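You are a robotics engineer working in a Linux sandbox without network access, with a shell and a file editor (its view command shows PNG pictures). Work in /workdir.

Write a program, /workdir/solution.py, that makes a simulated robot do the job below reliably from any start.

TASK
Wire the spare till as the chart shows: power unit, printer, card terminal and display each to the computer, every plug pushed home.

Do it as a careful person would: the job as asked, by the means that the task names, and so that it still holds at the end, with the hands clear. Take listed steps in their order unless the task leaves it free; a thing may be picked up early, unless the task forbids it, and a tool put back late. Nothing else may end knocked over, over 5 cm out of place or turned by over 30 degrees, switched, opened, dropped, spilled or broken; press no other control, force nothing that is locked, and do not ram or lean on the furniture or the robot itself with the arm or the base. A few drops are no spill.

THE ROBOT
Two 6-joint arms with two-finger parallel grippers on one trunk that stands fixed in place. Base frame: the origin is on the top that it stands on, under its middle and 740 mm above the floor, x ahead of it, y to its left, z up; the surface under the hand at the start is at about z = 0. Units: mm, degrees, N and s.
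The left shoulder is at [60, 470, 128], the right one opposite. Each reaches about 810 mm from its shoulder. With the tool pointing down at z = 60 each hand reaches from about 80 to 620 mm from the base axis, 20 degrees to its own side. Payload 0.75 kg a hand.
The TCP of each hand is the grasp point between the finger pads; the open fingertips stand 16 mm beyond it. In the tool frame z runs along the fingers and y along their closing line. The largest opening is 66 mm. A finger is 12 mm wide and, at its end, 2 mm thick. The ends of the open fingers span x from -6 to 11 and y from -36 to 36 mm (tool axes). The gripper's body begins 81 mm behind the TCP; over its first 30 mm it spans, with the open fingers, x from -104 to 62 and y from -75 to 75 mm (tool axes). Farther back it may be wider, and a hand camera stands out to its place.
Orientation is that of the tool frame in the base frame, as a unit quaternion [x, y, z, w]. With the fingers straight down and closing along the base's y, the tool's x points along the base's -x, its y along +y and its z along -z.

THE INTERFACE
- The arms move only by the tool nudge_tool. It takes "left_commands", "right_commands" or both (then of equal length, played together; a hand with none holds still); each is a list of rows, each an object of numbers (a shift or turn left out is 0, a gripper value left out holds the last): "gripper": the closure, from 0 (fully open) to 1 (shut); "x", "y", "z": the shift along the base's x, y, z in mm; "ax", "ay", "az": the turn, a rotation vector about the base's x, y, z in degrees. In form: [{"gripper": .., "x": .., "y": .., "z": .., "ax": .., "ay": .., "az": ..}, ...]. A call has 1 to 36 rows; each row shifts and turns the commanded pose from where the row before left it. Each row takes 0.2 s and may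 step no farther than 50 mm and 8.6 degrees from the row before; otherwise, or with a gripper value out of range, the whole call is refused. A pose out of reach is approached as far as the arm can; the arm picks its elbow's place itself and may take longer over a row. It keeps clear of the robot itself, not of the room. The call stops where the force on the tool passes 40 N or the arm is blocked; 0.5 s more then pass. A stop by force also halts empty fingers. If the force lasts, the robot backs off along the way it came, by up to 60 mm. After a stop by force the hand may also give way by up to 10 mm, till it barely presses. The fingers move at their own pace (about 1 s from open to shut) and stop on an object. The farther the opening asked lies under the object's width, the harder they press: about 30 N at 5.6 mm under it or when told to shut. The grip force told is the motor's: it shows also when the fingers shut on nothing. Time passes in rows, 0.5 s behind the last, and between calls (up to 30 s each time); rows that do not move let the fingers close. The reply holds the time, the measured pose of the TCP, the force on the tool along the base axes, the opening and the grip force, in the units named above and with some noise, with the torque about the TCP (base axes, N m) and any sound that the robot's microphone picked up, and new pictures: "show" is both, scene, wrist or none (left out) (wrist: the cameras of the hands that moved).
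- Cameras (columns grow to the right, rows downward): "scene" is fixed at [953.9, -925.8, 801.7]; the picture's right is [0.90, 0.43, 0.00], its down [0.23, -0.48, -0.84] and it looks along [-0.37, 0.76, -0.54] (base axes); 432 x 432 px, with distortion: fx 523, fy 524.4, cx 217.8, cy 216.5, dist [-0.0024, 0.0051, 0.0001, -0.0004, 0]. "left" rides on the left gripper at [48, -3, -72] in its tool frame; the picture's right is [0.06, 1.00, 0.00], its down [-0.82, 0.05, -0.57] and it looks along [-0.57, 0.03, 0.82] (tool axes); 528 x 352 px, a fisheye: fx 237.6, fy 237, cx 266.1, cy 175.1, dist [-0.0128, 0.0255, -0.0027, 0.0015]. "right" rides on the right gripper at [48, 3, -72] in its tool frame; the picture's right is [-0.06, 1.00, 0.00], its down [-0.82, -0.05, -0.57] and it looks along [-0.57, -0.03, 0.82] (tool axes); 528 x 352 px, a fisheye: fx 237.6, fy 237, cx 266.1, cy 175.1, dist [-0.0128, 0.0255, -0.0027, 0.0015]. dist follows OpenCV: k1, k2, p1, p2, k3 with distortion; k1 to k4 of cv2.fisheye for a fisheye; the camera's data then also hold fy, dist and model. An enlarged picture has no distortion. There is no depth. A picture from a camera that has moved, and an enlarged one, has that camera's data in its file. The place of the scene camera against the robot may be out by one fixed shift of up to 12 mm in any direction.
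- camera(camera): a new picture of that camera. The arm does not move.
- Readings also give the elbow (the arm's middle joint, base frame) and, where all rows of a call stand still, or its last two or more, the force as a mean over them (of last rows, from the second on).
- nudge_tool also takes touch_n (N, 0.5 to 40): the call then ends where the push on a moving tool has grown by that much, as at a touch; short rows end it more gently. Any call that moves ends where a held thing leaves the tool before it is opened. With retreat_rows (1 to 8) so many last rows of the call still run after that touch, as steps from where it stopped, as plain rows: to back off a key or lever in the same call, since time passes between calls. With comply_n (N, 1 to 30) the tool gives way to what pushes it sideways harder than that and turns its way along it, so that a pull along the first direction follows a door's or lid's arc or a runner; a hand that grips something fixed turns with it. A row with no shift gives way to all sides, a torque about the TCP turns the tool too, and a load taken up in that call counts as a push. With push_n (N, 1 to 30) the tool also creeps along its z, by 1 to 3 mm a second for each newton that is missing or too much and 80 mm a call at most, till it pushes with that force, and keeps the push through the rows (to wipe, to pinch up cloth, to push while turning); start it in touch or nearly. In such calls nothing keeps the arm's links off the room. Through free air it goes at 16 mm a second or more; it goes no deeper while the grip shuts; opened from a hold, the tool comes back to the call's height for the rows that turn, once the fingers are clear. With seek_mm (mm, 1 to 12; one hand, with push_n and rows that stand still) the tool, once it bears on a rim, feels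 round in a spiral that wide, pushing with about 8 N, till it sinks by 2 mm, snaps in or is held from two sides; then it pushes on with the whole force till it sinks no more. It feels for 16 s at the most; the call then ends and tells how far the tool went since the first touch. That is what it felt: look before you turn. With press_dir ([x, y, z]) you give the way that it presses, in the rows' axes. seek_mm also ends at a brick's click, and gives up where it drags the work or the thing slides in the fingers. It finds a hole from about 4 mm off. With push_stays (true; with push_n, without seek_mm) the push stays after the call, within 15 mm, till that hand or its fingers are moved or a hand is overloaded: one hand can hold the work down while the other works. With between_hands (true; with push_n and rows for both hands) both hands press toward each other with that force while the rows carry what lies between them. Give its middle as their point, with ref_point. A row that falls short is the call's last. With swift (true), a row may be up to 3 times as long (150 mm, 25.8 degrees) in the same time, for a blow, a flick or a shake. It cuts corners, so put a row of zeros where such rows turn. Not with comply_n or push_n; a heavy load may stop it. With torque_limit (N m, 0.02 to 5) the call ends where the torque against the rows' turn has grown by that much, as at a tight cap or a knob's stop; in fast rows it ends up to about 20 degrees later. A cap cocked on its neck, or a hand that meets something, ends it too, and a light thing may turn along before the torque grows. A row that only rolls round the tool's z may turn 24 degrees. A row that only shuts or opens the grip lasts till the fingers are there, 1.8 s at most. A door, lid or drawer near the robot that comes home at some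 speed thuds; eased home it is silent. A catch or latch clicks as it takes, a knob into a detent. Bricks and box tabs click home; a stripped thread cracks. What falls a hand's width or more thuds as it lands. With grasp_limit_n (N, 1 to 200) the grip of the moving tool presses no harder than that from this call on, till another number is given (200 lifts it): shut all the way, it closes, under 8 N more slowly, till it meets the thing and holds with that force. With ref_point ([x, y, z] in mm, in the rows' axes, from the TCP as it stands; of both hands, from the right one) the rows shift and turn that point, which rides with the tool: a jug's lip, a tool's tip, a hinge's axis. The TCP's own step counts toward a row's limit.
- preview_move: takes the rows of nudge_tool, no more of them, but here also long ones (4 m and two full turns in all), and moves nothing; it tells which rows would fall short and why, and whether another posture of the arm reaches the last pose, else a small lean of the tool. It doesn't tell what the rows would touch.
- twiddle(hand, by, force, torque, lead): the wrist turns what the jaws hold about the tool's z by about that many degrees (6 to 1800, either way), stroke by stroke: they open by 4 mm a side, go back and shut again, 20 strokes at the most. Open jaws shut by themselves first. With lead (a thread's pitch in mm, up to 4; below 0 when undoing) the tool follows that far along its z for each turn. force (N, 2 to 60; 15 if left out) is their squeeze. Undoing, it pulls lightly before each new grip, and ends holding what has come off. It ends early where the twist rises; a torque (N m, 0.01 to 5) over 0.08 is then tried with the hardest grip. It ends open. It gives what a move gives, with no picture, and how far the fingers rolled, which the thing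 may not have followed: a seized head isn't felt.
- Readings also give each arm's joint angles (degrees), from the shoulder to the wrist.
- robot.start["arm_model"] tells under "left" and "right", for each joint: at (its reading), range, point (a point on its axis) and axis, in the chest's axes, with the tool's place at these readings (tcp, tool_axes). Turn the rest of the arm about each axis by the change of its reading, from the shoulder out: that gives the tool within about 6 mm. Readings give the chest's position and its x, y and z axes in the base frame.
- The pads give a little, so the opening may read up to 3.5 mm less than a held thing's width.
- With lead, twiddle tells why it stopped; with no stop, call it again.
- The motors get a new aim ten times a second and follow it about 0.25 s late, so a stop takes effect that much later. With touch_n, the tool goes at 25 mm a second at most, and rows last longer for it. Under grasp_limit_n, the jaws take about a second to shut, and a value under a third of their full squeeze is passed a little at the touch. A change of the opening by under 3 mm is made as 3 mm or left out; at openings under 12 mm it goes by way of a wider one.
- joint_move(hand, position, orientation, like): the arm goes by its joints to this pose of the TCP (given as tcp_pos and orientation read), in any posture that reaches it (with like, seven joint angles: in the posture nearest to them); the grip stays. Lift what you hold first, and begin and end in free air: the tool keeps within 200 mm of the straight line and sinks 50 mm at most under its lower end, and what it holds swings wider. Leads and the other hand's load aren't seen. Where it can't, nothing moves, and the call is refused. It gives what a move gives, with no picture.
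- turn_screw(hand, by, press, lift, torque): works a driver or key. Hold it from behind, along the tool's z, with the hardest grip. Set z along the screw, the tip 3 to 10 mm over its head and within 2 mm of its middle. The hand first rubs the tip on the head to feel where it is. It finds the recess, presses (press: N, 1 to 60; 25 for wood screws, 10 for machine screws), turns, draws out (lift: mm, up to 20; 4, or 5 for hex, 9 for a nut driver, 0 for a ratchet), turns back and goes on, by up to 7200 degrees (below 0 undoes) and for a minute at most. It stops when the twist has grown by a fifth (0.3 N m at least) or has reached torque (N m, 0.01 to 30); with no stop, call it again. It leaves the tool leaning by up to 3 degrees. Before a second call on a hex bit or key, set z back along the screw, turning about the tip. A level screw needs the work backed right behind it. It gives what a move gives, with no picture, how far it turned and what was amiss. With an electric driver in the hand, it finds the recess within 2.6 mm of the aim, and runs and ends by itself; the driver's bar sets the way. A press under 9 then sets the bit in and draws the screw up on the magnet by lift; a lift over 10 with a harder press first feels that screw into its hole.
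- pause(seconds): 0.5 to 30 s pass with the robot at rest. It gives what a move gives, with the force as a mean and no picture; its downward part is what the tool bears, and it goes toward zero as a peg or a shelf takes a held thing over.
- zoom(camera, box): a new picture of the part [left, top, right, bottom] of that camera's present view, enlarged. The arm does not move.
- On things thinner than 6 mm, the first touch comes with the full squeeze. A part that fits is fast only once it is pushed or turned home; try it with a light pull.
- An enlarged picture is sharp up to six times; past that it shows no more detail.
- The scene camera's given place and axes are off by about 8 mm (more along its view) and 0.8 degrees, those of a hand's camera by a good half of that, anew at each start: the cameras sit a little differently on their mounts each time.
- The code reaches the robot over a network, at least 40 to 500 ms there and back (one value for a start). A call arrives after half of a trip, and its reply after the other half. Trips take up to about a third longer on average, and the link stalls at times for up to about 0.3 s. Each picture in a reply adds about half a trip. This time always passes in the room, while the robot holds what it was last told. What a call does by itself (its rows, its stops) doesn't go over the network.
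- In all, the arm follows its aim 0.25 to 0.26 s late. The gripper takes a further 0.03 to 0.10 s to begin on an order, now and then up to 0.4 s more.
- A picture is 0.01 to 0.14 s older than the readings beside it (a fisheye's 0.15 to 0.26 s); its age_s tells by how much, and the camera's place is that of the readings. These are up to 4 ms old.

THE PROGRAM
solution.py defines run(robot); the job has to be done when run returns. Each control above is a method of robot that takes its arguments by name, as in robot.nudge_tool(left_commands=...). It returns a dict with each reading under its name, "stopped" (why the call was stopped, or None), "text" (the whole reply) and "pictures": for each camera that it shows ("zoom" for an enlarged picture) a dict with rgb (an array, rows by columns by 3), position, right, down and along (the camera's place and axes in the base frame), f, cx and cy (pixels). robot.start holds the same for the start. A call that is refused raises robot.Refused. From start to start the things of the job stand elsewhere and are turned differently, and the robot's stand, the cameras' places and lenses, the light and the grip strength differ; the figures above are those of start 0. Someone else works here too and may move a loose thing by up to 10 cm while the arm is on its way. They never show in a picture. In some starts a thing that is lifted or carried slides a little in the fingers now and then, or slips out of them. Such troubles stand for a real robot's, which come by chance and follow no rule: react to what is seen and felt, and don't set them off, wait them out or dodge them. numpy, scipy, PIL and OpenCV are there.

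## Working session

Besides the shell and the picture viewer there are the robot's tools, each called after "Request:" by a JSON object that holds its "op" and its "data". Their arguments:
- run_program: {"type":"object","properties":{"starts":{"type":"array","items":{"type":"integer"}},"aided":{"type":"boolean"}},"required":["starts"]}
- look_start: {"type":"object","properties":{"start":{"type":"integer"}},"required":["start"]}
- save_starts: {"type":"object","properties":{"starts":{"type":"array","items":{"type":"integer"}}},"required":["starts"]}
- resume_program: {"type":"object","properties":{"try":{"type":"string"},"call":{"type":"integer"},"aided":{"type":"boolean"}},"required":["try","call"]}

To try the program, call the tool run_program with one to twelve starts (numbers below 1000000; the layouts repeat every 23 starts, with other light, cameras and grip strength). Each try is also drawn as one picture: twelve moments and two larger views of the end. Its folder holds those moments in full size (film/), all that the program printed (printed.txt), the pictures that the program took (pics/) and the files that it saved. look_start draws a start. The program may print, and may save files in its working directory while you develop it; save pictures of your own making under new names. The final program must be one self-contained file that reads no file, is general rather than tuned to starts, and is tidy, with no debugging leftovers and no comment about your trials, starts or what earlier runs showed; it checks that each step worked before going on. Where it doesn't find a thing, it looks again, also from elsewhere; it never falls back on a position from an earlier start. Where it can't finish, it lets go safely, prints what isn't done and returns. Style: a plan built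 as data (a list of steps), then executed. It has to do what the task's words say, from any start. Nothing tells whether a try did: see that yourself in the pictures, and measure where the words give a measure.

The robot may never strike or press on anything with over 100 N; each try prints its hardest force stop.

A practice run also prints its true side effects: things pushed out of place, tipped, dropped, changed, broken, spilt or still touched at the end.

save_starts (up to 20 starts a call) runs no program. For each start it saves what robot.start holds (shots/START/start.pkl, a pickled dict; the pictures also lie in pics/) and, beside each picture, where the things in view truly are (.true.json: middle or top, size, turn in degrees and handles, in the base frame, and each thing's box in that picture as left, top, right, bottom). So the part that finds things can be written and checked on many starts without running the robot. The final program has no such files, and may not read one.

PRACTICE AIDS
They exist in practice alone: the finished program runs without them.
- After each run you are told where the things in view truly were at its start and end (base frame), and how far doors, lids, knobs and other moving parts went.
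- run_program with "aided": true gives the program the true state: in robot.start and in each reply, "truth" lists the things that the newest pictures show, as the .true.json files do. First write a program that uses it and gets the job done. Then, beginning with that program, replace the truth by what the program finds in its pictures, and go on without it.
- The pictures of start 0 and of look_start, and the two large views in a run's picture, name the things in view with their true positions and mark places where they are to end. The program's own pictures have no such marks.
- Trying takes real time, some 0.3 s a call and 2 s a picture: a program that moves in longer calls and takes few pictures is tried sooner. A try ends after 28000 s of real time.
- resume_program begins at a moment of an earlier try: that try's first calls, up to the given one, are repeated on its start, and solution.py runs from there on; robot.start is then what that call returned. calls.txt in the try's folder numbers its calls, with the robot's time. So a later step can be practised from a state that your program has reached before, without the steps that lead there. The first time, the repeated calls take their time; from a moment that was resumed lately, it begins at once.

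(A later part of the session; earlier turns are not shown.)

```bash
cd /workdir/dev; cat src/b_vision.py
```

```text
# -------------------------------------------------------------------------------------------- vision

def white_gains(rgb):
    pixels = np.asarray(rgb)[::3, ::3].reshape(-1, 3).astype(float)
    top = pixels.max(1)
    pixels = pixels[(top < 252) & (top > 60) & (pixels.min(1) > 0.6 * top)]
    pixels = pixels[pixels.sum(1) >= np.percentile(pixels.sum(1), 60)]
    return (1 / np.median(pixels / pixels.mean(1, keepdims=True), axis=0)).astype(np.float32)


def colourness(img, colour, relative=True):
    hue, saturation, top = cv2.split(cv2.cvtColor(img, cv2.COLOR_RGB2HSV))
    middle, width = HUES[colour]
    return np.clip((width - np.abs(wrap(hue - middle))) / 8, 0, 1) * saturation * top / (top + 30 if relative else 255)


def closing(img, size):
    return cv2.morphologyEx(img, cv2.MORPH_CLOSE, np.ones((size, size)))


def sample(img, uv, outside=np.nan):
    uv = np.asarray(uv, np.float32)
    count = uv.size // 2
    values = cv2.remap(img, np.resize(uv, (count // 1024 + 1, 1024, 2)), None, cv2.INTER_LINEAR,
                       borderValue=(outside,) * 4)
    return values.reshape(-1, *img.shape[2:])[:count].reshape(uv.shape[:-1] + img.shape[2:])


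def camera_pose(picture):
    axes = np.array([picture["right"], picture["down"], picture["along"]], float).T
    return frame(Rotation.from_matrix(axes), picture["position"])


class View:
    """An undistorted picture, its camera's pose, and the pixels that are known to show nothing of use."""

    def __init__(self, picture, gains, pose):
        self.img = np.asarray(picture["rgb"], np.float32) * gains
        self.focal, self.centre = picture["f"], np.array([picture["cx"], picture["cy"]]) - 0.5
        self.pose = pose
        self.hidden = np.zeros(self.img.shape[:2], np.uint8)

    def pixels(self, local):
        return local[..., :2] / np.maximum(local[..., 2:], 1e-3) * self.focal + self.centre

    def project(self, points):
        return self.pixels(apply(inverse(self.pose), points))

    def rays(self, uv):
        xy = (np.asarray(uv, float) - self.centre) / self.focal
        return unit(np.concatenate([xy, np.ones_like(xy[..., :1])], -1)) @ self.pose[:3, :3].T

    def at_height(self, uv, z):
        rays = self.rays(uv)
        return self.pose[:3, 3] + rays * (z - self.pose[2, 3]) / np.minimum(rays[..., 2:], -1e-3)

    def scale_at(self, points):
        return self.focal / np.maximum(apply(inverse(self.pose), points)[..., 2], 1)

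    def cover(self, solids, grow=0):
        """The pixels that convex solids, each given by its corners, cover."""
        mask = np.zeros_like(self.hidden)
        for corners in solids:
            hull = cv2.convexHull(np.clip(self.project(corners), -1e4, 1e4).round().astype(np.int32))
            cv2.fillConvexPoly(mask, hull, 1)
            cv2.polylines(mask, [hull], True, 1, 2 * grow + 1)
        return mask

    def coloured(self, colour):
        return ((colourness(self.img, colour) > 0.24) & (self.hidden == 0)).astype(np.uint8)

    def around(self, point, radius):
        """The part of this view about a point."""
        uv = self.project(point + CORNERS * radius)
        size = np.array(self.img.shape[1::-1])
        u, v = low = np.clip(uv.min(0) - 12, 0, size - 2).astype(int)
        right, bottom = np.clip(uv.max(0) + 12, low + 2, size).astype(int)
        cx, cy = self.centre - low + 0.5
        part = View({"rgb": self.img[v:bottom, u:right], "f": self.focal, "cx": cx, "cy": cy}, 1, self.pose)
        part.hidden = np.ascontiguousarray(self.hidden[v:bottom, u:right])
        return part


def snap(signal, uv, normal, reach, blur, ridge=False):
    """Moves outline points along their normals to the signal's steepest fall, or to its ridge."""
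    step, half = (blur / 4, 12) if ridge else (max(0.5, blur / 2), 4)
    lag = np.arange(-half, half + 1) * step / blur
    kernel = (1 - lag ** 2 if ridge else -lag) * np.exp(-0.5 * lag ** 2)
    kernel = (kernel - kernel.mean()) / kernel.clip(0).sum()
    count = int(np.ceil(reach / step)) + 1 + half
    t = np.arange(-count, count + 1) * step
    profile = sample(signal, uv[:, None] + t[:, None] * normal[:, None])
    response = np.nan_to_num(np.lib.stride_tricks.sliding_window_view(profile, len(kernel), axis=1) @ kernel)
    response = length(response) if response.ndim == 3 else response
    t = t[half:-half]
    k = 1 + np.argmax((response * (1 - 0.4 * (t / t[-1]) ** 2))[:, 1:-1], axis=1)
    a, b, c = (response[np.arange(len(uv)), k + d] for d in (-1, 0, 1))
    offset = t[k] + step * np.clip(0.5 * (c - a) / np.maximum(2 * b - a - c, 1e-9), -1, 1)
    return uv + offset[:, None] * normal, np.where((b >= a) & (b >= c), b, 0)


def fit_outline(view, pose, outline, find, reaches, spread, start=None):
    """Fits a thing's pose to the edges that are found about its outline.

    Gives the pose and the shares of the visible and of the whole outline that lie on edges.
    """
    x = np.zeros(6) if start is None else untwist(inverse(pose) @ start)
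    to_camera = inverse(view.pose) @ pose
    for reach in reaches:
        T = to_camera @ twist(x)
        points, along, outward = outline(inverse(T)[:3, 3])
        uv, ahead, outside = (view.pixels(apply(T, points + d)) for d in (0, 0.1 * along, 0.1 * outward))
        normal = unit(ahead - uv)[:, ::-1] * [1, -1]
        normal *= np.where(np.sum(normal * (outside - uv), 1) < 0, -1, 1)[:, None]
        found, good = find(uv, normal, reach)
        shown = sample(view.hidden, found, 1) == 0
        good &= shown
        if good.sum() < 8:
            return pose, 0.0, 0.0

        def misses(x):
            return np.sum((view.pixels(apply(to_camera @ twist(x), points[good])) - found[good]) * normal[good], 1)

        x = solve(misses, x, spread, max(0.3, reach / 6))
    matched = np.sum(np.abs(misses(x)) < max(0.9, 0.45 * reach))
    return pose @ twist(x), matched / shown.sum(), matched / len(uv)


def edges_of(signal):
    def find(uv, normal, reach):
        found, strength = snap(signal, uv, normal, reach, max(0.8, reach / 8))
        return found, strength > max(0.04, 0.35 * np.percentile(strength, 75))
    return find


def edge(a, b, outward, count):
    """Points of a straight piece of outline, with its direction and the way out at each."""
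    a, b = np.asarray(a, float), np.asarray(b, float)
    t = (np.arange(count)[:, None] + 0.5) / count
    return np.stack([a + t * (b - a), np.tile(unit(b - a), (count, 1)), np.tile(outward, (count, 1))])


def rectangle(half, up, counts):
    w, h = half
    return np.concatenate([piece for s in (-1, 1) for piece in (
        edge([0, 1 - w, up + s * h], [0, w - 1, up + s * h], [0, 0, s], counts[0]),
        edge([0, s * w, up + 0.9 - h], [0, s * w, up + h - 0.9], [0, s, 0], counts[1]))], 1)


def ring(x, radius, count=16):
    a = np.arange(count) * 2 * np.pi / count
    return np.stack([np.full(count, x), radius * np.cos(a), radius * np.sin(a)], 1)


LABEL_OUTLINE = rectangle(LABEL, LABEL_UP, (14, 6))


def rim_outline(colour):
    if colour != "red":
        return rectangle(RIM[colour], 0, (16, 12))
    out = ring(0, 1, 56)
    return np.stack([RIM[colour][0] * out, np.cross([1, 0, 0], out), out])


def plug_solids(colour):
    """Body, strain relief, tip and the start of the cord, each as corners and a rounding."""
    half, (reach, w, h) = BODY[colour], TIP[colour]
    tip = [ring(half[0] + x, w - less) if colour == "red" else
           lattice([half[0] + x], (less - w, w - less), (less - h, h - less))
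           for x, less in ((0, 0), (reach - CHAMFER, 0), (reach, CHAMFER))]
    tail = -half[0] - RELIEF
    return [(CORNERS * (half - ROUNDING), ROUNDING), (np.r_[ring(-half[0], 4.17), ring(tail, 2.93)], 0),
            (np.concatenate(tip), 0), (np.r_[ring(tail, 1.7), ring(tail - 12, 2.2)], 0)]


def plug_outline(colour, eye, parts):
    """The silhouette of a plug's first parts, as seen from the eye."""
    axis = unit(-eye)
    side = unit(np.cross(axis, [0.9, 0.4, 0.01]))

    def seen(points):
        local = (points - eye) @ np.array([side, np.cross(axis, side), axis]).T
        return (length(eye) * local[:, :2] / local[:, 2:]).astype(np.float32)

    hulls = [(corners[cv2.convexHull(seen(corners), returnPoints=False)[:, 0]], rounding)
             for corners, rounding in plug_solids(colour)]
    pieces = []
    for k, (hull, rounding) in enumerate(hulls[:parts]):
        loop = np.r_[hull, hull[:1]]
        run = np.r_[0, np.cumsum(length(np.diff(seen(loop), axis=0)))]
        share, i = np.modf(np.interp(np.arange(0.4, run[-1] - 0.01, 0.8), run, np.arange(len(run))))
        a, b = loop[i.astype(int)], loop[i.astype(int) + 1]
        outward = unit(np.cross(a - eye, b - eye))
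        outward *= np.sign(np.sum(outward * (a - hull.mean(0)), 1, keepdims=True))
        points = a + share[:, None] * (b - a) + rounding * outward
        free = np.ones(len(points), bool)
        for m, (other, grown) in enumerate(hulls):
            tip_behind_body = (k, m) == (0, 2) and eye[0] < BODY[colour][0]
            if m != k and not tip_behind_body:
                polygon = seen(other)
                free &= [cv2.pointPolygonTest(polygon, p, True) < -0.7 - grown for p in seen(points).tolist()]
        pieces.append(np.stack([points, unit(b - a), outward])[:, free])
    return np.concatenate(pieces, 1)


def fit_label(view, colour, pose, spread):
    part = view.around(apply(pose, [0, 0, LABEL_UP]), 26)
    scale = view.scale_at(pose[:3, 3])
    signal = closing(colourness(part.img, colour, False), int(np.clip(2.5 * scale, 2, 15)) | 1)
    reaches = np.maximum(1.5, scale * np.array([4, 2, 1]))
    return fit_outline(part, pose, lambda eye: LABEL_OUTLINE, edges_of(signal), reaches, spread)


def fit_plug(view, colour, pose, spread):
    """Fits a plug's coloured parts, from some millimetres off."""
    part = view.around(pose[:3, 3], 24)
    reaches = np.maximum(1.5, view.scale_at(pose[:3, 3]) * np.array([5, 3, 1.5, 0.8]))
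    return fit_outline(part, pose, lambda eye: plug_outline(colour, eye, 2),
                       edges_of(colourness(part.img, colour, False)), reaches, spread)


def refine_plug(view, colour, pose, spread):
    """Fits a plug with its metal tip, in a picture from close by."""
    scale = max(3.0, view.scale_at(pose[:3, 3]))

    def find(uv, normal, reach):
        found, strength = snap(view.img, uv, normal, reach, 0.2 * scale)
        return found, strength > 18

    return fit_outline(view, pose, lambda eye: plug_outline(colour, eye, 3), find, scale * np.array([1, 0.6, 0.5]),
                       spread, fit_plug(view, colour, pose, spread)[0])


def blobs(mask):
    """Middle, area and direction of each patch in a mask."""
    for contour in cv2.findContours(mask, cv2.RETR_LIST, cv2.CHAIN_APPROX_SIMPLE)[0]:
        m = cv2.moments(cv2.convexHull(contour))
        if m["m00"] >= 40:
            a = 0.5 * np.arctan2(2 * m["mu11"], m["mu20"] - m["mu02"])
            yield np.array([m["m10"], m["m01"]]) / m["m00"], m["m00"], np.array([np.cos(a), np.sin(a)])


def find_labels(view, colour, yaw=None):
    """Middles of the labels of a colour on dark, upright faces."""
    labels = []
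    for uv, area, direction in blobs(closing(view.coloured(colour), 5)):
        p, q = view.at_height([uv, uv + direction], SOCKET_Z + LABEL_UP)
        if not on_bench(p):
            continue
        inward = np.cross(q - p, [0, 0, 1])
        inward *= np.sign(inward @ (p - view.pose[:3, 3]))
        pose = flat(p[0], p[1], SOCKET_Z, np.degrees(np.arctan2(inward[1], inward[0])) if yaw is None else yaw)
        expected = cv2.contourArea(cv2.convexHull(view.project(apply(pose, LABEL_OUTLINE[0])).astype(np.float32)))
        if not 0.4 * expected < area < 2 * expected:
            continue
        pose, _, share = fit_label(view, colour, pose, (8, 8, 1, .3, .3, 8) if yaw is None else (8, 8, 8, 3, 3, 3))
        surround = sample(view.img, view.project(apply(pose, LABEL_OUTLINE[0] + 3.5 * LABEL_OUTLINE[2])), 0)
        if share > 0.5 and np.median(surround.max(1)) < 150:
            labels.append(apply(pose, [0, 0, LABEL_UP]))
    return labels


def find_tags(view, colour):
    """Middles of the patches of a colour that are as large as the tags on the chart, without their lines."""
    size = int(8 * view.scale_at([200, 0, TAG_Z])) | 1
    mask = cv2.morphologyEx(closing(view.coloured(colour), size), cv2.MORPH_OPEN, np.ones((size + 2, size + 2)))
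    spots = [(view.at_height(uv, TAG_Z), area) for uv, area, _ in blobs(mask)]
    return [p for p, area in spots if on_bench(p) and 300 < area / view.scale_at(p) ** 2 < 2600]


def on_bench(points):
    return (np.abs(points[..., 0] - 320) < 450) & (np.abs(points[..., 1]) < 700)


def find_series(marks, pitch, slack):
    """The frame in which the most marks stand along y at this pitch, in the order of the colours."""
    places = {colour: (i - 1.5) * pitch for i, colour in enumerate(COLOURS)}
    best, best_score = (None, {}), 0
    for first, last in combinations(COLOURS, 2):
        for p, q in product(marks[first], marks[last]):
            along = unit(q - p)
            middle = (p + q - along * (places[first] + places[last])) / 2
            members, score = {}, 0
            for colour in COLOURS:
                misses = [length((m - middle - along * places[colour])[:2]) / slack for m in marks[colour]]
                if misses and min(misses) < 1:
                    members[colour] = marks[colour][np.argmin(misses)]
                    score += 1 - 0.3 * min(misses)
            if len(members) > 1 and score > best_score:
                best, best_score = (flat(*middle[:2], 0, np.degrees(np.arctan2(-along[0], along[1]))), members), score
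    return best


def find_plugs(view, colour, within):
    """Poses of the plugs of a colour that lie on the table, the clearest first."""
    half = BODY[colour]
    probes = np.array([(x, y, 0, 1.0) for x in (-11, -5.5, 0, 5.5, 10) for y in (2 - half[1], 0, half[1] - 2)]
                      + [(-x, 0, 0, 1.5) for x in (17, 21, 25, 29)] + [(20, 0, 0, -2), (25, 0, 0, -1)]
                      + [(x, s * y, 0, -0.6) for s in (-1, 1)
                         for x, y in ((-24, 8), (-30, 8), (-7, half[1] + 7), (7, half[1] + 7), (22, 6))])
    probes, weights = probes[:, :3], probes[:, 3] / probes[:, 3].clip(0).sum()
    offsets, yaws = lattice(range(-12, 13, 2), range(-12, 13, 2), [0]), np.arange(0, 360, 10)
    mask = closing(view.coloured(colour), 3)
    soft = cv2.GaussianBlur(np.where(view.hidden, np.float32(0.4), mask), (0, 0), 1.2)
    plugs = []
    for _ in range(5):
        v, u = np.nonzero(mask)
        places = view.at_height(np.stack([u, v], 1), half[2])
        thickness = cv2.distanceTransform(mask, cv2.DIST_L2, 5)[v, u] / view.scale_at(places) * within(places)
        if thickness.max(initial=0) < 4.4:
            break
        middle = places[thickness.argmax()]
        scores = sample(soft, view.project(middle + offsets[:, None, None] + apply(turn(Z, yaws), probes)), 0.4) @ weights
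        i, j = np.unravel_index(scores.argmax(), scores.shape)
        pose, _, share = fit_plug(view, colour, flat(*(middle + offsets[i]), yaws[j]), (8, 8, .5, .5, .5, 15))
        score = sample(soft, view.project(apply(pose, probes)), 0.4) @ weights
        if share > 0.3 and score > 0.5:
            plugs.append((share + score, pose))
        mask &= 1 - view.cover([apply(pose, CORNERS * half), middle + 4 * CORNERS])
    return [pose for _, pose in sorted(plugs, key=lambda plug: -plug[0])]


def fit_socket(view, colour, pose, search, spread):
    """Fits a socket's bright rim and its label. Gives the pose and the share of them that was found."""
    scale = view.scale_at(pose[:3, 3])
    light = np.log(view.img.min(2) + 25)
    tint = closing(colourness(view.img, colour), int(3.4 * scale) | 1)
    ground = cv2.morphologyEx(cv2.blur(light, (3, 3)), cv2.MORPH_OPEN, np.ones((int(2.2 * scale) | 1,) * 2))
    ridges = np.clip(cv2.GaussianBlur(light - ground, (0, 0), 0.45 * scale) / 0.3, 0, 1) * (tint < 0.2)
    ridges = np.where(view.hidden, 0.3, ridges).astype(np.float32)
    marked = np.where(view.hidden, 0.5, tint > 0.2).astype(np.float32)
    rim, (label, _, outward) = rim_outline(colour), LABEL_OUTLINE
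    steps = np.arange(-search, search + 0.1, 0.6) * scale
    moves = np.stack(np.meshgrid(steps, steps), -1).reshape(-1, 1, 2)
    eye, guesses = view.pose[:3, 3], []
    for nearer in (-search / 2, 0, search / 2):
        T = shift(*nearer * unit(eye - pose[:3, 3])) @ pose
        score = sum(weight * sample(image, view.project(apply(T, points)) + moves, 0.3).mean(1)
                    for weight, image, points in ((1, ridges, rim[0]), (1, marked, label - 1.5 * outward),
                                                  (-1, marked, label + 1.5 * outward)))
        place = eye + view.rays(view.project(T[:3, 3]) + moves[score.argmax(), 0]) * length(T[:3, 3] - eye)
        guesses.append((score.max(), shift(*place - pose[:3, 3]) @ pose))
    count = rim.shape[1]

    def find(uv, normal, reach):
        found, strength = map(np.concatenate, zip(snap(light, uv[:count], normal[:count], reach, 0.45 * scale, True),
                                                  snap(tint, uv[count:], normal[count:], 1.5 * reach, 0.3 * scale)))
        return found, strength > 0.08

    return fit_outline(view, pose, lambda eye: np.concatenate([rim, LABEL_OUTLINE], 1), find,
                       scale * np.array([1.6, 1, 0.5]), spread, max(guesses, key=lambda guess: guess[0])[1])[:2]


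def finger_outline(gap):
    y = gap / 2
    return np.concatenate([piece for s in (-1, 1) for piece in (
        edge([8.81, s * (y + 2.59), 14], [13.52, s * (y + 13.32), -10], [1, 0, 0.5], 12),
        edge([7.42, s * y, 16], [-0.48, s * y, 16], [0, -s, 0], 8),
        edge([-2.21, s * (y + 0.2), 14], [-12.4, s * (y + 3), -14], [0, -s, 0], 10))], 1)


def fit_mount(mount, shots):
    """Where a hand's camera sits, from the fingers' edges in views at several openings."""
    x = np.zeros(6)
    for reach in (40, 25, 12, 6, 3):
        edges = []
        for view, gap in shots:
            points, along, outward = finger_outline(gap)
            uv, ahead, outside = (view.pixels(apply(inverse(mount @ twist(x)), points + d))
                                  for d in (0, 0.1 * along, 0.1 * outward))
            normal = unit(ahead - uv)[:, ::-1] * [1, -1]
            normal *= np.sign(np.sum(normal * (outside - uv), 1))[:, None]
            found, strength = snap(-np.log(view.img.max(2) + 25), uv, normal, reach, max(1, reach / 10))
            edges.append((view, points, found, normal * (strength > 0.3)[:, None]))

        def misses(x):
            T = inverse(mount @ twist(x))
            return np.concatenate([np.sum((v.pixels(apply(T, p)) - f) * n, 1) for v, p, f, n in edges])

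        x = solve(misses, x, (2.2, 2.2, 5.5, .35, .35, .35), max(0.5, reach / 8))
    return mount @ twist(x)
```

```bash
cd /workdir/dev; cat src/c_rig.py src/d_bench.py
```

```text
# --------------------------------------------------------------------------------------------- arms

FULL_GAP = 66.0
STIFFNESS = np.array([72, 400, 300, 50, 130, 12])  # of the joints, in N m a radian
LAG_SPREAD = np.array([.1, .5, .2, .15, .15, .1])
AIM_SCATTER = np.array([.45, .45, .45, .05, .05, .05])  # what a call adds to the aim by chance
FINGER_BOX, WIDE_BOX = [146, 20, 386, 260], [116, 10, 416, 290]


class Arm:
    """An arm's readings, its aim, and what has been learnt of its errors."""

    def __init__(self, side, start):
        self.side = side
        self.offsets = np.zeros(6)  # true less read joint angles
        self.lag = np.array([[-.2, .5, -.3, -.3, -.3, -.2], [.2, 2.1, .7, .3, .3, .2]])  # after rising, after falling
        self.doubt = np.diag(np.r_[LAG_SPREAD, LAG_SPREAD, np.zeros(6)] ** 2)  # covariance of the lags and the aim
        self.read(start)
        self.set_aim(self.reading, 8)
        self.lens = start["pictures"][side]
        self.gains = white_gains(self.lens["rgb"])
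        self.mount = inverse(self.pose) @ camera_pose(self.lens)
        self.rest = np.array([45 * SIDES[side], -12, 95, 0, 95, 0.0])

    def set_aim(self, aim, doubt):
        self.aim = aim
        self.doubt[12:], self.doubt[:, 12:] = 0, 0
        self.doubt[12:, 12:] = np.diag((doubt * AIM_SCATTER) ** 2)

    def read(self, reply):
        told = frame(Rotation.from_quat(reply[self.side + "_orientation"]), reply[self.side + "_tcp_pos"])
        joints = np.delete(reply[self.side + "_joint angles"], 2) * JOINT_SIGNS[self.side]
        J = jacobian(self.side, joints)
        self.reading = joints + np.linalg.solve(J.T @ J + 2 * np.eye(6), J.T @ step_between(tool_at(self.side, joints), told))
        self.gap, self.squeeze = reply[self.side + "_grip_width"], reply[self.side + "_finger_force"]
        self.force = np.array(reply[self.side + "_ft_force"])

    @property
    def joints(self):
        return self.reading + self.offsets

    @property
    def pose(self):
        return tool_at(self.side, self.joints)

    def joint_room(self, joints):
        """Degrees left to the nearest joint limit, or to a wrist that is too straight."""
        read = joints - self.offsets
        return np.minimum(np.minimum(read - JOINT_LOW, JOINT_HIGH - read).min(-1), joints[..., 4] - 15)

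    def reach_room(self, tool):
        return FULL_REACH - length(wrist_of(self.side, tool))

    def course(self, start, end, pace):
        """Joint angles, row by row, that swing the fingers round the shoulder from one posture to another."""
        a, b = tool_at(self.side, [start, end])[:, :3, 3] - shoulder(self.side)
        rows = int(np.ceil(max(length(b - a) / pace, np.abs(end - start).max() / min(7.5, pace), 1)))
        t = np.linspace(0, 1, rows + 1)[1:, None]
        joints = start + t * (end - start)
        a, b = (np.array([length(p[:2]), np.arctan2(p[1], p[0]), p[2]]) for p in (a, b))
        radius, angle, z = (a + t * (b - a)).T
        tools = tool_at(self.side, joints)
        tools[:, :3, 3] = shoulder(self.side) + np.stack([radius * np.cos(angle), radius * np.sin(angle), z], 1)
        return joints + wrap(joints_for(self.side, tools) - joints)

    def aims_for(self, course):
        """Aims that make up for each joint's lag, and the way each joint moves last."""
        here, way, aims = self.reading, np.zeros(6), []
        for goal in course - self.offsets:
            moving = np.abs(goal - here) > 0.04
            way = np.where(moving, np.sign(goal - here), way)
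            here = np.where(moving, goal, here)
            aims.append(goal - (self.lag[0] * (1 + way) + self.lag[1] * (1 - way)) / 2)
        return np.array(aims), way

    def learn(self, way, moved):
        """A Kalman filter for the lags and the aim, fed by the joints that slid to rest."""
        change = np.diag((LAG_SPREAD * min(0.05 + np.abs(moved).max() / 40, 1)) ** 2)
        self.doubt[:12, :12] += np.kron([[1, 0.6], [0.6, 1]], change)
        H = np.c_[np.diag(way > 0), np.diag(way < 0), np.linalg.pinv(jacobian(self.side, self.aim))][way != 0]
        surprise = (self.reading - self.aim)[way != 0] - H[:, :12] @ self.lag.ravel()
        gain = self.doubt @ H.T @ inverse(H @ self.doubt @ H.T + 0.05 ** 2 * np.eye(len(H)))
        self.doubt -= gain @ H @ self.doubt
        self.lag += (gain[:12] @ surprise).reshape(2, 6)
        self.aim = self.aim + np.linalg.pinv(jacobian(self.side, self.aim)) @ gain[12:] @ surprise

    def box_round(self, point, radius):
        """The part of the hand camera's fisheye picture that shows a ball."""
        local = apply(inverse(self.pose @ self.mount), point)
        off_axis = np.arctan2(length(local[:2]), local[2])
        middle = unit(local[:2]) * off_axis * self.lens["f"] + [self.lens["cx"], self.lens["cy"]]
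        half = int(np.clip(self.lens["f"] * np.arctan2(radius, length(local)), 45, 140))
        u, v = np.clip(middle, half, np.array(np.shape(self.lens["rgb"])[1::-1]) - half).astype(int).tolist()
        return [u - half, v - half, u + half, v + half]


class Rig:
    """Moves the arms and takes the pictures."""

    def __init__(self, robot):
        self.robot = robot
        self.arms = [Arm(side, robot.start) for side in SIDES]
        self.scene = robot.start["pictures"]["scene"]
        self.scene_pose, self.scene_gains = camera_pose(self.scene), white_gains(self.scene["rgb"])
        self.sounds = ""

    def call(self, control, **arguments):
        reply = getattr(self.robot, control)(**arguments)
        for arm in self.arms:
            arm.read(reply)
        self.sounds += str(reply.get("heard", ""))
        return reply

    def fix_aim(self, arm):
        """Rows only shift the aim, and it strays, so it is set outright now and then. Needs free air."""
        aim = arm.reading - arm.lag.mean(0)
        tool = tool_at(arm.side, aim)
        try:
            reply = self.call("joint_move", hand=arm.side, position=tool[:3, 3].tolist(),
                              orientation=Rotation.from_matrix(tool[:3, :3]).as_quat().tolist(),
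                              like=np.insert(aim * JOINT_SIGNS[arm.side], 2, 0).tolist())
        except self.robot.Refused:
            return
        arm.set_aim(*((arm.reading, 8) if reply["stopped"] else (aim, 1)))

    def play(self, aims, still=1):
        """Plays equally many joint aims for each arm as rows. Tells why it stopped, if it did."""
        rows = {arm: [] for arm in aims}
        for goals in zip(*aims.values()):
            goals = np.clip(goals, JOINT_LOW + 0.3, JOINT_HIGH - 0.3)
            steps = np.array([step_between(*tool_at(arm.side, [arm.aim, goal])) for arm, goal in zip(aims, goals)])
            parts = int(max(length(steps[:, :3]).max() / 45, length(steps[:, 3:]).max() / 8.2)) + 1
            for arm, goal in zip(aims, goals):
                tools = tool_at(arm.side, np.linspace(arm.aim, goal, parts + 1))
                rows[arm] += [dict(zip(("x", "y", "z", "ax", "ay", "az"), step_between(A, B).tolist()))
                              for A, B in zip(tools, tools[1:])]
                arm.aim = goal
        rows = {arm.side + "_commands": its + [{"x": 0}] * still for arm, its in rows.items()}
        for first in range(0, max(map(len, rows.values())), 36):
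            stopped = self.call("nudge_tool", **{name: its[first:first + 36] for name, its in rows.items()})["stopped"]
            for arm in aims:
                arm.doubt[12:, 12:] += np.diag(AIM_SCATTER ** 2)
            if stopped:
                for arm in aims:
                    arm.set_aim(arm.reading, 8)
                return stopped
        return None

    def follow(self, courses, still=1):
        """Moves arms along courses of true joint angles through free air, and learns their lag."""
        before = {arm: arm.reading for arm in courses}
        planned = {arm: arm.aims_for(np.asarray(course)) for arm, course in courses.items()}
        stopped = self.play({arm: aims for arm, (aims, _) in planned.items()}, still)
        if stopped:
            raise Trouble(stopped)
        for arm, (_, way) in planned.items():
            moved = arm.reading - before[arm]
            telling = (np.abs(moved) > 0.06) & ((way == 0) | (len(courses[arm]) == 1))
            arm.learn(np.where(telling, np.sign(moved), way), moved)

    def glide(self, arm, tool, pace=10, still=1):
        self.follow({arm: arm.course(arm.joints, joints_for(arm.side, tool), pace)}, still)

    def settle(self, arm, tool, point, tolerance):
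        """Brings a frame on the tool within a tolerance along and about its axes, sparing the sticky shoulder."""
        self.glide(arm, tool, 5)
        goal = tool @ point
        weigh = np.kron(np.eye(2), goal[:3, :3].T) / np.array(tolerance)[:, None]
        for _ in range(4):
            miss = weigh @ step_between(arm.pose @ point, goal)
            if np.abs(miss).max() < 1:
                return
            J = weigh @ jacobian(arm.side, arm.joints, point)
            for reluctance in (1e6, 1.0):
                step = np.linalg.solve(J.T @ J + np.diag([0.1, reluctance, 0.1, 0.1, 0.1, 0.1]), J.T @ miss)
                if np.abs(miss - J @ step).max() < 0.8:
                    break
            self.follow({arm: [arm.joints + step]})

    def press(self, arm, tool, point, force):
        """Aims at a pose, and so far beyond that the soft joints exert a force at a frame on the tool."""
        joints = joints_for(arm.side, tool)
        torque = np.degrees(jacobian(arm.side, joints, point)[:3].T @ force) / 1000
        aim = arm.aims_for(joints[None])[0][0] + np.degrees(torque / STIFFNESS)
        return self.play({arm: np.linspace(arm.aim, aim, 3)[1:]}, 0)

    def open(self, arms, gap):
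        closure = float(np.clip(1 - gap / FULL_GAP, 0, 1))
        self.call("nudge_tool", **{arm.side + "_commands": [{"gripper": closure}] for arm in arms})

    def hand_view(self, arm, box):
        view = View(self.robot.zoom(camera=arm.side, box=box)["pictures"]["zoom"], arm.gains, arm.pose @ arm.mount)
        rings = apply(arm.pose, finger_rings(arm.gap))
        view.hidden = view.cover([np.r_[a, b] for finger in rings for a, b in zip(finger, finger[1:])], 2)
        return view

    def scene_view(self, zone):
        """The scene camera's view of a convex zone, put together from enlarged pictures."""
        rows, columns = np.shape(self.scene["rgb"])[:2]
        whole = View({"rgb": np.zeros((4 * rows, 4 * columns, 3)), **{k: 4 * self.scene[k] for k in ("f", "cx", "cy")}},
                     1, self.scene_pose)
        wanted = whole.cover([zone])[::4, ::4]
        whole.hidden[:] = 1
        for i, j in product(range(4), repeat=2):
            box = [j * columns // 4, i * rows // 4, (j + 1) * columns // 4, (i + 1) * rows // 4]
            if wanted[box[1]:box[3], box[0]:box[2]].mean() < 0.01:
                continue
            tile = View(self.robot.zoom(camera="scene", box=box)["pictures"]["zoom"], self.scene_gains, whole.pose)
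            ratio = tile.focal / whole.focal
            corners = (np.array([[0, 0], tile.img.shape[1::-1]]) - tile.centre) / ratio + whole.centre
            (left, top), (right, bottom) = np.clip(corners + [[0], [1.5]], 0, [4 * columns, 4 * rows]).astype(int)
            uv = np.stack(np.meshgrid(range(left, right), range(top, bottom)), -1)
            whole.img[top:bottom, left:right] = cv2.remap(
                tile.img, ((uv - whole.centre) * ratio + tile.centre).astype(np.float32), None, cv2.INTER_LINEAR,
                borderMode=cv2.BORDER_REPLICATE)
            whole.hidden[top:bottom, left:right] = 0
        return whole


# -------------------------------------------------------------------------------------------- bench

Socket = namedtuple("Socket", "colour device")
Sighting = namedtuple("Sighting", "arm reading local mark")  # a mark is a socket, or a ray of the scene camera


class Bench:
    """Where things are. The row's x points out of the devices' faces and its y runs along them."""

    def __init__(self, rig):
        self.rig = rig
        self.row = self.first_row = self.chart = None
        self.along = {Socket(colour, "computer"): (i - 1.5) * SOCKET_PITCH for i, colour in enumerate(COLOURS)}
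        self.sightings, self.errors = [], np.zeros(21)
        self.filled = set()
        self.plugs, self.cords = {}, {}

    def socket_pose(self, socket):
        return self.row @ flat(0, self.along[socket], SOCKET_Z, 180)

    def seated_pose(self, socket):
        return self.socket_pose(socket) @ shift(-BODY[socket.colour][0])

    def in_front(self, points):
        local = apply(inverse(self.row), points)
        return (np.abs(local[..., 0] - 150) < 165) & (np.abs(local[..., 1]) < 650)

    def housings(self):
        places = {"computer": 0.0, **{s.device: y for s, y in self.along.items() if s.device != "computer"}}
        boxes = [(y, box) for device, y in places.items() for box in HOUSINGS[device]]
        if len(places) < len(HOUSINGS):
            boxes.append((0.0, (0, 150, 420, 138)))
        return [(self.row @ shift(-(near + far) / 2, y), np.array([(far - near) / 2, half, top]))
                for y, (near, far, half, top) in boxes]

    def obstacles(self):
        boxes = self.housings() + [(shift(), np.array([42, 42, 60])), (shift(), np.array([25, 25, 900]))]
        boxes += [(self.seated_pose(s) @ shift(-5), BODY[s.colour] + [5, 0, 0]) for s in self.filled]
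        if self.chart is not None:
            boxes.append((self.chart, np.array([8, CHART_HALF, CHART_TOP])))
        return boxes

    def note(self, arm, view, point, mark):
        reading = None if arm is None else arm.reading
        self.sightings.append(Sighting(arm, reading, apply(inverse(view.pose), point), mark))
        if isinstance(mark, Socket):
            self.along.setdefault(mark, apply(inverse(self.row), point)[1])

    def note_labels(self, arm, view, labels, slack):
        """Takes the labels on the row's line for those of the computer or of their colour's device."""
        for colour, points in labels.items():
            for device in ("computer", DEVICES[colour]):
                socket = Socket(colour, device)
                local = apply(inverse(self.row), np.reshape(points, (-1, 3)))
                if socket in self.along:
                    misses = length(local[:, :2] - [0, self.along[socket]])
                else:
                    misses = np.where(np.abs(np.abs(local[:, 1]) - 290) < 160, np.abs(local[:, 0]), np.inf)
                if misses.min(initial=np.inf) < slack:
                    self.note(arm, view, points[misses.argmin()], socket)

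    def scene_ray(self, point):
        return unit(apply(inverse(self.rig.scene_pose), point))

    def calibrate(self):
        """Fits the scene camera's error, both arms' joint offsets and the row to all sightings."""
        told, arms = camera_pose(self.rig.scene), self.rig.arms
        loose = [socket for socket in self.along if socket.device != "computer"]
        local = np.array([s.local for s in self.sightings])
        sight, distance = unit(local), length(local)

        def unpack(x):
            return (told @ twist(x[:6]), x[6:18].reshape(2, 6), self.first_row @ flat(x[18], x[19], 0, x[20]),
                    {**self.along, **dict(zip(loose, x[21:]))})

        def misses(x):
            scene, offsets, row, along = unpack(x)
            cameras, marks = np.tile(scene, (len(local), 1, 1)), []
            for arm, its in zip(arms, offsets):
                own = [i for i, s in enumerate(self.sightings) if s.arm is arm]
                readings = np.reshape([self.sightings[i].reading for i in own], (-1, 6))
                cameras[own] = tool_at(arm.side, readings + its) @ arm.mount
            for s in self.sightings:
                if isinstance(s.mark, Socket):
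                    marks.append(apply(row, [0, along[s.mark], SOCKET_Z + LABEL_UP]))
                else:
                    ray = scene[:3, :3] @ s.mark
                    marks.append(scene[:3, 3] + ray * (LYING_Z - scene[2, 3]) / ray[2])
            miss = apply(inverse(cameras), np.array(marks)[:, None])[:, 0] - local
            farther = np.sum(miss * sight, 1)
            return np.r_[(miss - farther[:, None] * sight).ravel(), farther / (1.2 + (distance / 110) ** 2)]

        x = np.r_[self.errors, [self.along[socket] for socket in loose]]
        spread = [12, 12, 18, .6, .6, .6] + 2 * [.85, .45, .55, 2.3, 1.1, 2.5] + [40, 40, 5] + len(loose) * [1e4]
        for scale in (8, 3, 1.2):
            x = solve(misses, x, spread, scale, 1)
        self.errors = x[:21]
        self.rig.scene_pose, (arms[0].offsets, arms[1].offsets), self.row, self.along = unpack(x)

    def hide_devices(self, view, grow):
        solids = [apply(T, np.maximum(CORNERS * half, [-1e3, -1e3, 0])) for T, half in self.housings()]
        view.hidden |= view.cover([corners - 8 * self.row[:3, 0] for corners in solids])
        solids = [apply(self.socket_pose(socket), LABEL_OUTLINE[0]) for socket in self.along]
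        solids += [apply(self.seated_pose(s) @ shift(-5), CORNERS * (BODY[s.colour] + [5, 0, 0])) for s in self.filled]
        view.hidden |= view.cover(solids, grow)

    def survey(self, colours):
        """Finds the cords, and the loose plugs of some colours, with the scene camera."""
        view = self.rig.scene_view(apply(self.row, lattice((0, 270), (-430, 430), (0, 40))))
        self.hide_devices(view, 5)
        for colour in COLOURS:
            points = view.at_height(np.argwhere(view.coloured(colour))[::3, ::-1], 3)
            self.cords[colour] = points[self.in_front(points)]
        for colour in colours:
            loose = 2 - sum(socket.colour == colour for socket in self.filled)
            self.plugs[colour] = find_plugs(view, colour, self.in_front)[:loose]
```

```bash
cd /workdir/dev; cat src/e_grips.py
```

```text
# ------------------------------------------------------------------------------------ choosing grips

PAD = shift(3.5, 0, 12)  # the middle of what the fingertips grip, in the tool's frame
REAR = -9.0  # where a plug is gripped to be pushed in, from its middle
HOVER = 42.0

# How the hand stands to a plug. Roll and skew only serve to reach it: the jaws turn the plug as they shut.
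Grip = namedtuple("Grip", "along heading lean roll skew")


def jaw_gap(colour, grip):
    return 2 * BODY[colour][1] + 13 + np.abs(grip.skew) / 3


def above_table(tool, gap, room=1.3):
    """The pose, raised as far as keeps the fingertips off the table."""
    lowest = apply(tool, finger_rings(gap)[:, 0].reshape(-1, 3))[..., 2].min(-1)
    return shift(z=np.maximum(room - lowest, 0)) @ tool


def gripping(colour, plug, grip):
    """The tool's pose to take a plug that lies on the table."""
    tool = plug @ shift(grip.along) @ turn(Z, grip.skew) @ turn(X, grip.roll) @ pointing_down(grip.heading, grip.lean)
    return above_table(tool @ inverse(PAD), 2 * BODY[colour][1] + 10)


def hold_of(colour, grip):
    """The tool's pose in the frame of the plug, once the jaws have shut."""
    return shift(z=-LYING_Z) @ gripping(colour, shift(z=LYING_Z), grip._replace(roll=0, skew=0))


def tip_of(colour):
    return shift(BODY[colour][0] + TIP[colour][0])


def options(*choices):
    return np.array(list(product(*choices)), float).T


def shortfall(room, enough):
    """A cost that grows from 0 at enough room to 1 at none, and steeply beyond."""
    return np.maximum(1 - room / enough, 0) ** 2 + 10 * np.maximum(-room / enough, 0)


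def best_entry(bench, arm, socket, hold):
    """How a held plug is best tilted about its tip to go in, what that costs, and the wrist's roll there."""
    pitch, roll = options(range(-6, 7), range(-20, 21, 5) if socket.colour == "red" else [0])
    tilts = turn(Y, pitch) @ turn(X, roll)
    outside, home = (bench.socket_pose(socket) @ shift(depth) @ tilts @ inverse(tip_of(socket.colour)) @ hold
                     for depth in (-1, TIP[socket.colour][0]))
    joints = joints_for(arm.side, home)
    room = arm_clearance(bench.obstacles(), arm.side, joints, 2 * BODY[socket.colour][1])
    cost = (shortfall(room, 6) + shortfall(arm.reach_room(outside), 8) + shortfall(arm.joint_room(joints) - 1, 6)
            + (pitch / 3) ** 2 + np.abs(roll) / 50)
    return cost.min(), tilts[cost.argmin()], joints[cost.argmin(), 5]


class Router:
    """Finds the next move that brings a plug nearer to a socket. Costs count in extra moves."""

    def __init__(self, bench, socket, chance):
        self.bench, self.socket, self.colour, self.chance = bench, socket, socket.colour, chance
        self.boxes = bench.obstacles()
        entries = []
        for arm, lean in product(bench.rig.arms, range(-20, 13, 2)):
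            cost, _, roll = best_entry(bench, arm, socket, hold_of(self.colour, Grip(REAR, 0, lean, 0, 0)))
            entries.append((cost + abs(lean) / 100, arm, lean, roll))
        least, self.arm, self.lean, self.roll = min(entries, key=lambda entry: entry[0])
        if least > 4:
            raise Trouble("neither hand reaches the socket")
        self.leans = {lean: cost - least for cost, arm, lean, _ in entries if arm is self.arm and cost < least + 0.5}
        self.spots, self.ready, self.stretch = self.find_spots()

    def strain(self, arm, tool):
        """Joint angles for a pose near the table, and the cost of being close to the arm's limits there."""
        joints = joints_for(arm.side, tool)
        reach = arm.reach_room(shift(z=15) @ tool) - 2
        return joints, 0.5 * (shortfall(reach, 14) + shortfall(arm.joint_room(joints) - 1, 6))

    def crowding(self, arm, joints):
        return 0.5 * shortfall(arm_clearance(self.boxes, arm.side, joints, 2 * BODY[self.colour][1] + 14) - 1, 8)

    def find_spots(self):
        """Places on the table that the socket's arm reaches, and which of them it can plug in from."""
        x, y, yaw = options((60, 78, 98, 120, 150), range(-400, 401, 16), range(0, 360, 15))
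        spots = self.bench.row @ flat(x, y, LYING_Z, yaw)

        def stretch(grip):
            tools = gripping(self.colour, spots, grip)
            joints, cost = self.strain(self.arm, tools)
            good = (cost < 0.2) & (np.abs(joints[:, 5]) < 152)
            good[good] = self.crowding(self.arm, joints[good]) < 0.05
            return np.where(good, 0.5 * shortfall(self.arm.reach_room(tools), 45), np.inf), joints[:, 5]

        direct, roll = stretch(Grip(REAR, 0, self.lean, 0, 0))
        ready = np.isfinite(direct) & (np.abs(roll - self.roll) < 140)
        anyhow = np.min([stretch(Grip(0, heading, lean, 0, 0))[0] for heading in (0, 180) for lean in (-36, 0, 36)], 0)
        cost = np.where(ready, direct, 2 * anyhow)
        free = clearance(self.boxes, apply(spots, [[-30, 0, 0], [0, 0, 0], [28, 0, 0]])) > 25
        keep = np.isfinite(cost) & free
        return spots[keep], ready[keep], cost[keep]

    def spot_costs(self, plug):
        bench, spots = self.bench, self.spots
        own = bench.cords[self.colour]
        clutter = [points for colour, points in bench.cords.items() if colour != self.colour]
        clutter += [apply(bench.socket_pose(s), lattice(range(-130, 0, 5), [0], [0])) for s in bench.filled]
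        cost = self.stretch.copy()
        for points, weight in ((np.concatenate(clutter), 1), (own[length(own - plug[:3, 3]) > 40], 0.15)):
            distance = cKDTree(points[:, :2]).query(apply(spots, lattice((-26, REAR, 6, 22), [0], [0]))[..., :2])[0]
            cost += weight * np.maximum(1 - distance / [20, 30, 22, 18], 0) ** 2 @ [0.6, 2.5, 1, 0.5]
        goal = bench.socket_pose(self.socket) @ shift(-70)
        for T, weight in ((plug, 1.3), (goal, 1)):
            cost += weight * (length(spots[:, :2, 3] - T[:2, 3]) / 500 + np.abs(wrap(yaw_of(spots) - yaw_of(T))) / 200)
        for socket in bench.filled:
            if socket.colour == self.colour:
                span = length(apply(spots, [[-45, 0, 0]])[:, 0] - apply(bench.seated_pose(socket), [-45, 0, 0]))
                cost += shortfall(350 - span, 80)
        return cost + ~self.ready * (0.7 + cost[self.ready].min(initial=5)) + self.chance(len(spots))

    def set_downs(self, arm, hold, wrist_roll, spot_costs):
        """The best pose in which to let go of a held plug, with its cost."""
        useful = self.ready | (arm is not self.arm)
        rolls = np.array([0, -12, 12, -24, 24])
        tools = above_table(self.spots[useful][:, None] @ turn(X, rolls) @ hold, 2 * BODY[self.colour][1] + 10, 2)
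        joints, cost = self.strain(arm, tools)
        cost += spot_costs[useful][:, None] + (rolls / 40) ** 2
        cost += shortfall(170 - np.abs(joints[..., 5] - wrist_roll), 20)
        best = np.argsort(cost, axis=None)[:120]
        cost = cost.ravel()[best] + self.crowding(arm, joints.reshape(-1, 6)[best])
        return cost.min(), tools.reshape(-1, 4, 4)[best[cost.argmin()]]

    def best_grip(self, arm, plug, along, heading, lean):
        roll, skew = options((0, -5, 5, -10, 10), (0, -9, 9, -18, 18))
        joints, cost = self.strain(arm, gripping(self.colour, plug, Grip(along, heading, lean, roll, skew)))
        cost += self.crowding(arm, joints) + 0.3 * (roll / 10) ** 2 + 0.25 * (skew / 18) ** 2
        i = cost.argmin()
        return cost[i] + self.chance(1)[0], Grip(along, heading, lean, roll[i], skew[i]), joints[i, 5]

    def moves(self, plug):
        """The ways to take a plug, each as cost, arm and grip."""
        for lean, extra in self.leans.items():
            cost, grip, roll = self.best_grip(self.arm, plug, REAR, 0, lean)
            if cost < 1.5 and abs(roll - self.roll) < 190:
                yield cost + extra, self.arm, grip
        spot_costs = self.spot_costs(plug)
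        for arm, heading, lean in product(self.bench.rig.arms, (0, 180), (-37, -25, -12, 0, 12, 25, 37)):
            cost, grip, roll = self.best_grip(arm, plug, -2, heading, lean)
            if cost < 1.5:
                onward = self.set_downs(arm, hold_of(self.colour, grip), roll, spot_costs)[0]
                if onward < 12:
                    yield 1 + cost + onward + 0.25 * (lean / 37) ** 2, arm, grip

    def crosses(self, plug, other):
        """Whether the lead would cross itself with this plug in the socket and the other in its mate."""
        mate, = (s for s in self.bench.along if s.colour == self.colour and s != self.socket)
        other_is_left = apply(inverse(plug), other[:3, 3])[1] > 0
        return other_is_left != (self.bench.along[mate] < self.bench.along[self.socket])

    def next_move(self):
        plugs = self.bench.plugs[self.colour]
        moves = [(cost + 0.7 * any(self.crosses(plug, other) for other in plugs if other is not plug), arm, plug, grip)
                 for plug in plugs for cost, arm, grip in self.moves(plug)]
        return min(moves, key=lambda move: move[0])[1:] if moves else None
```

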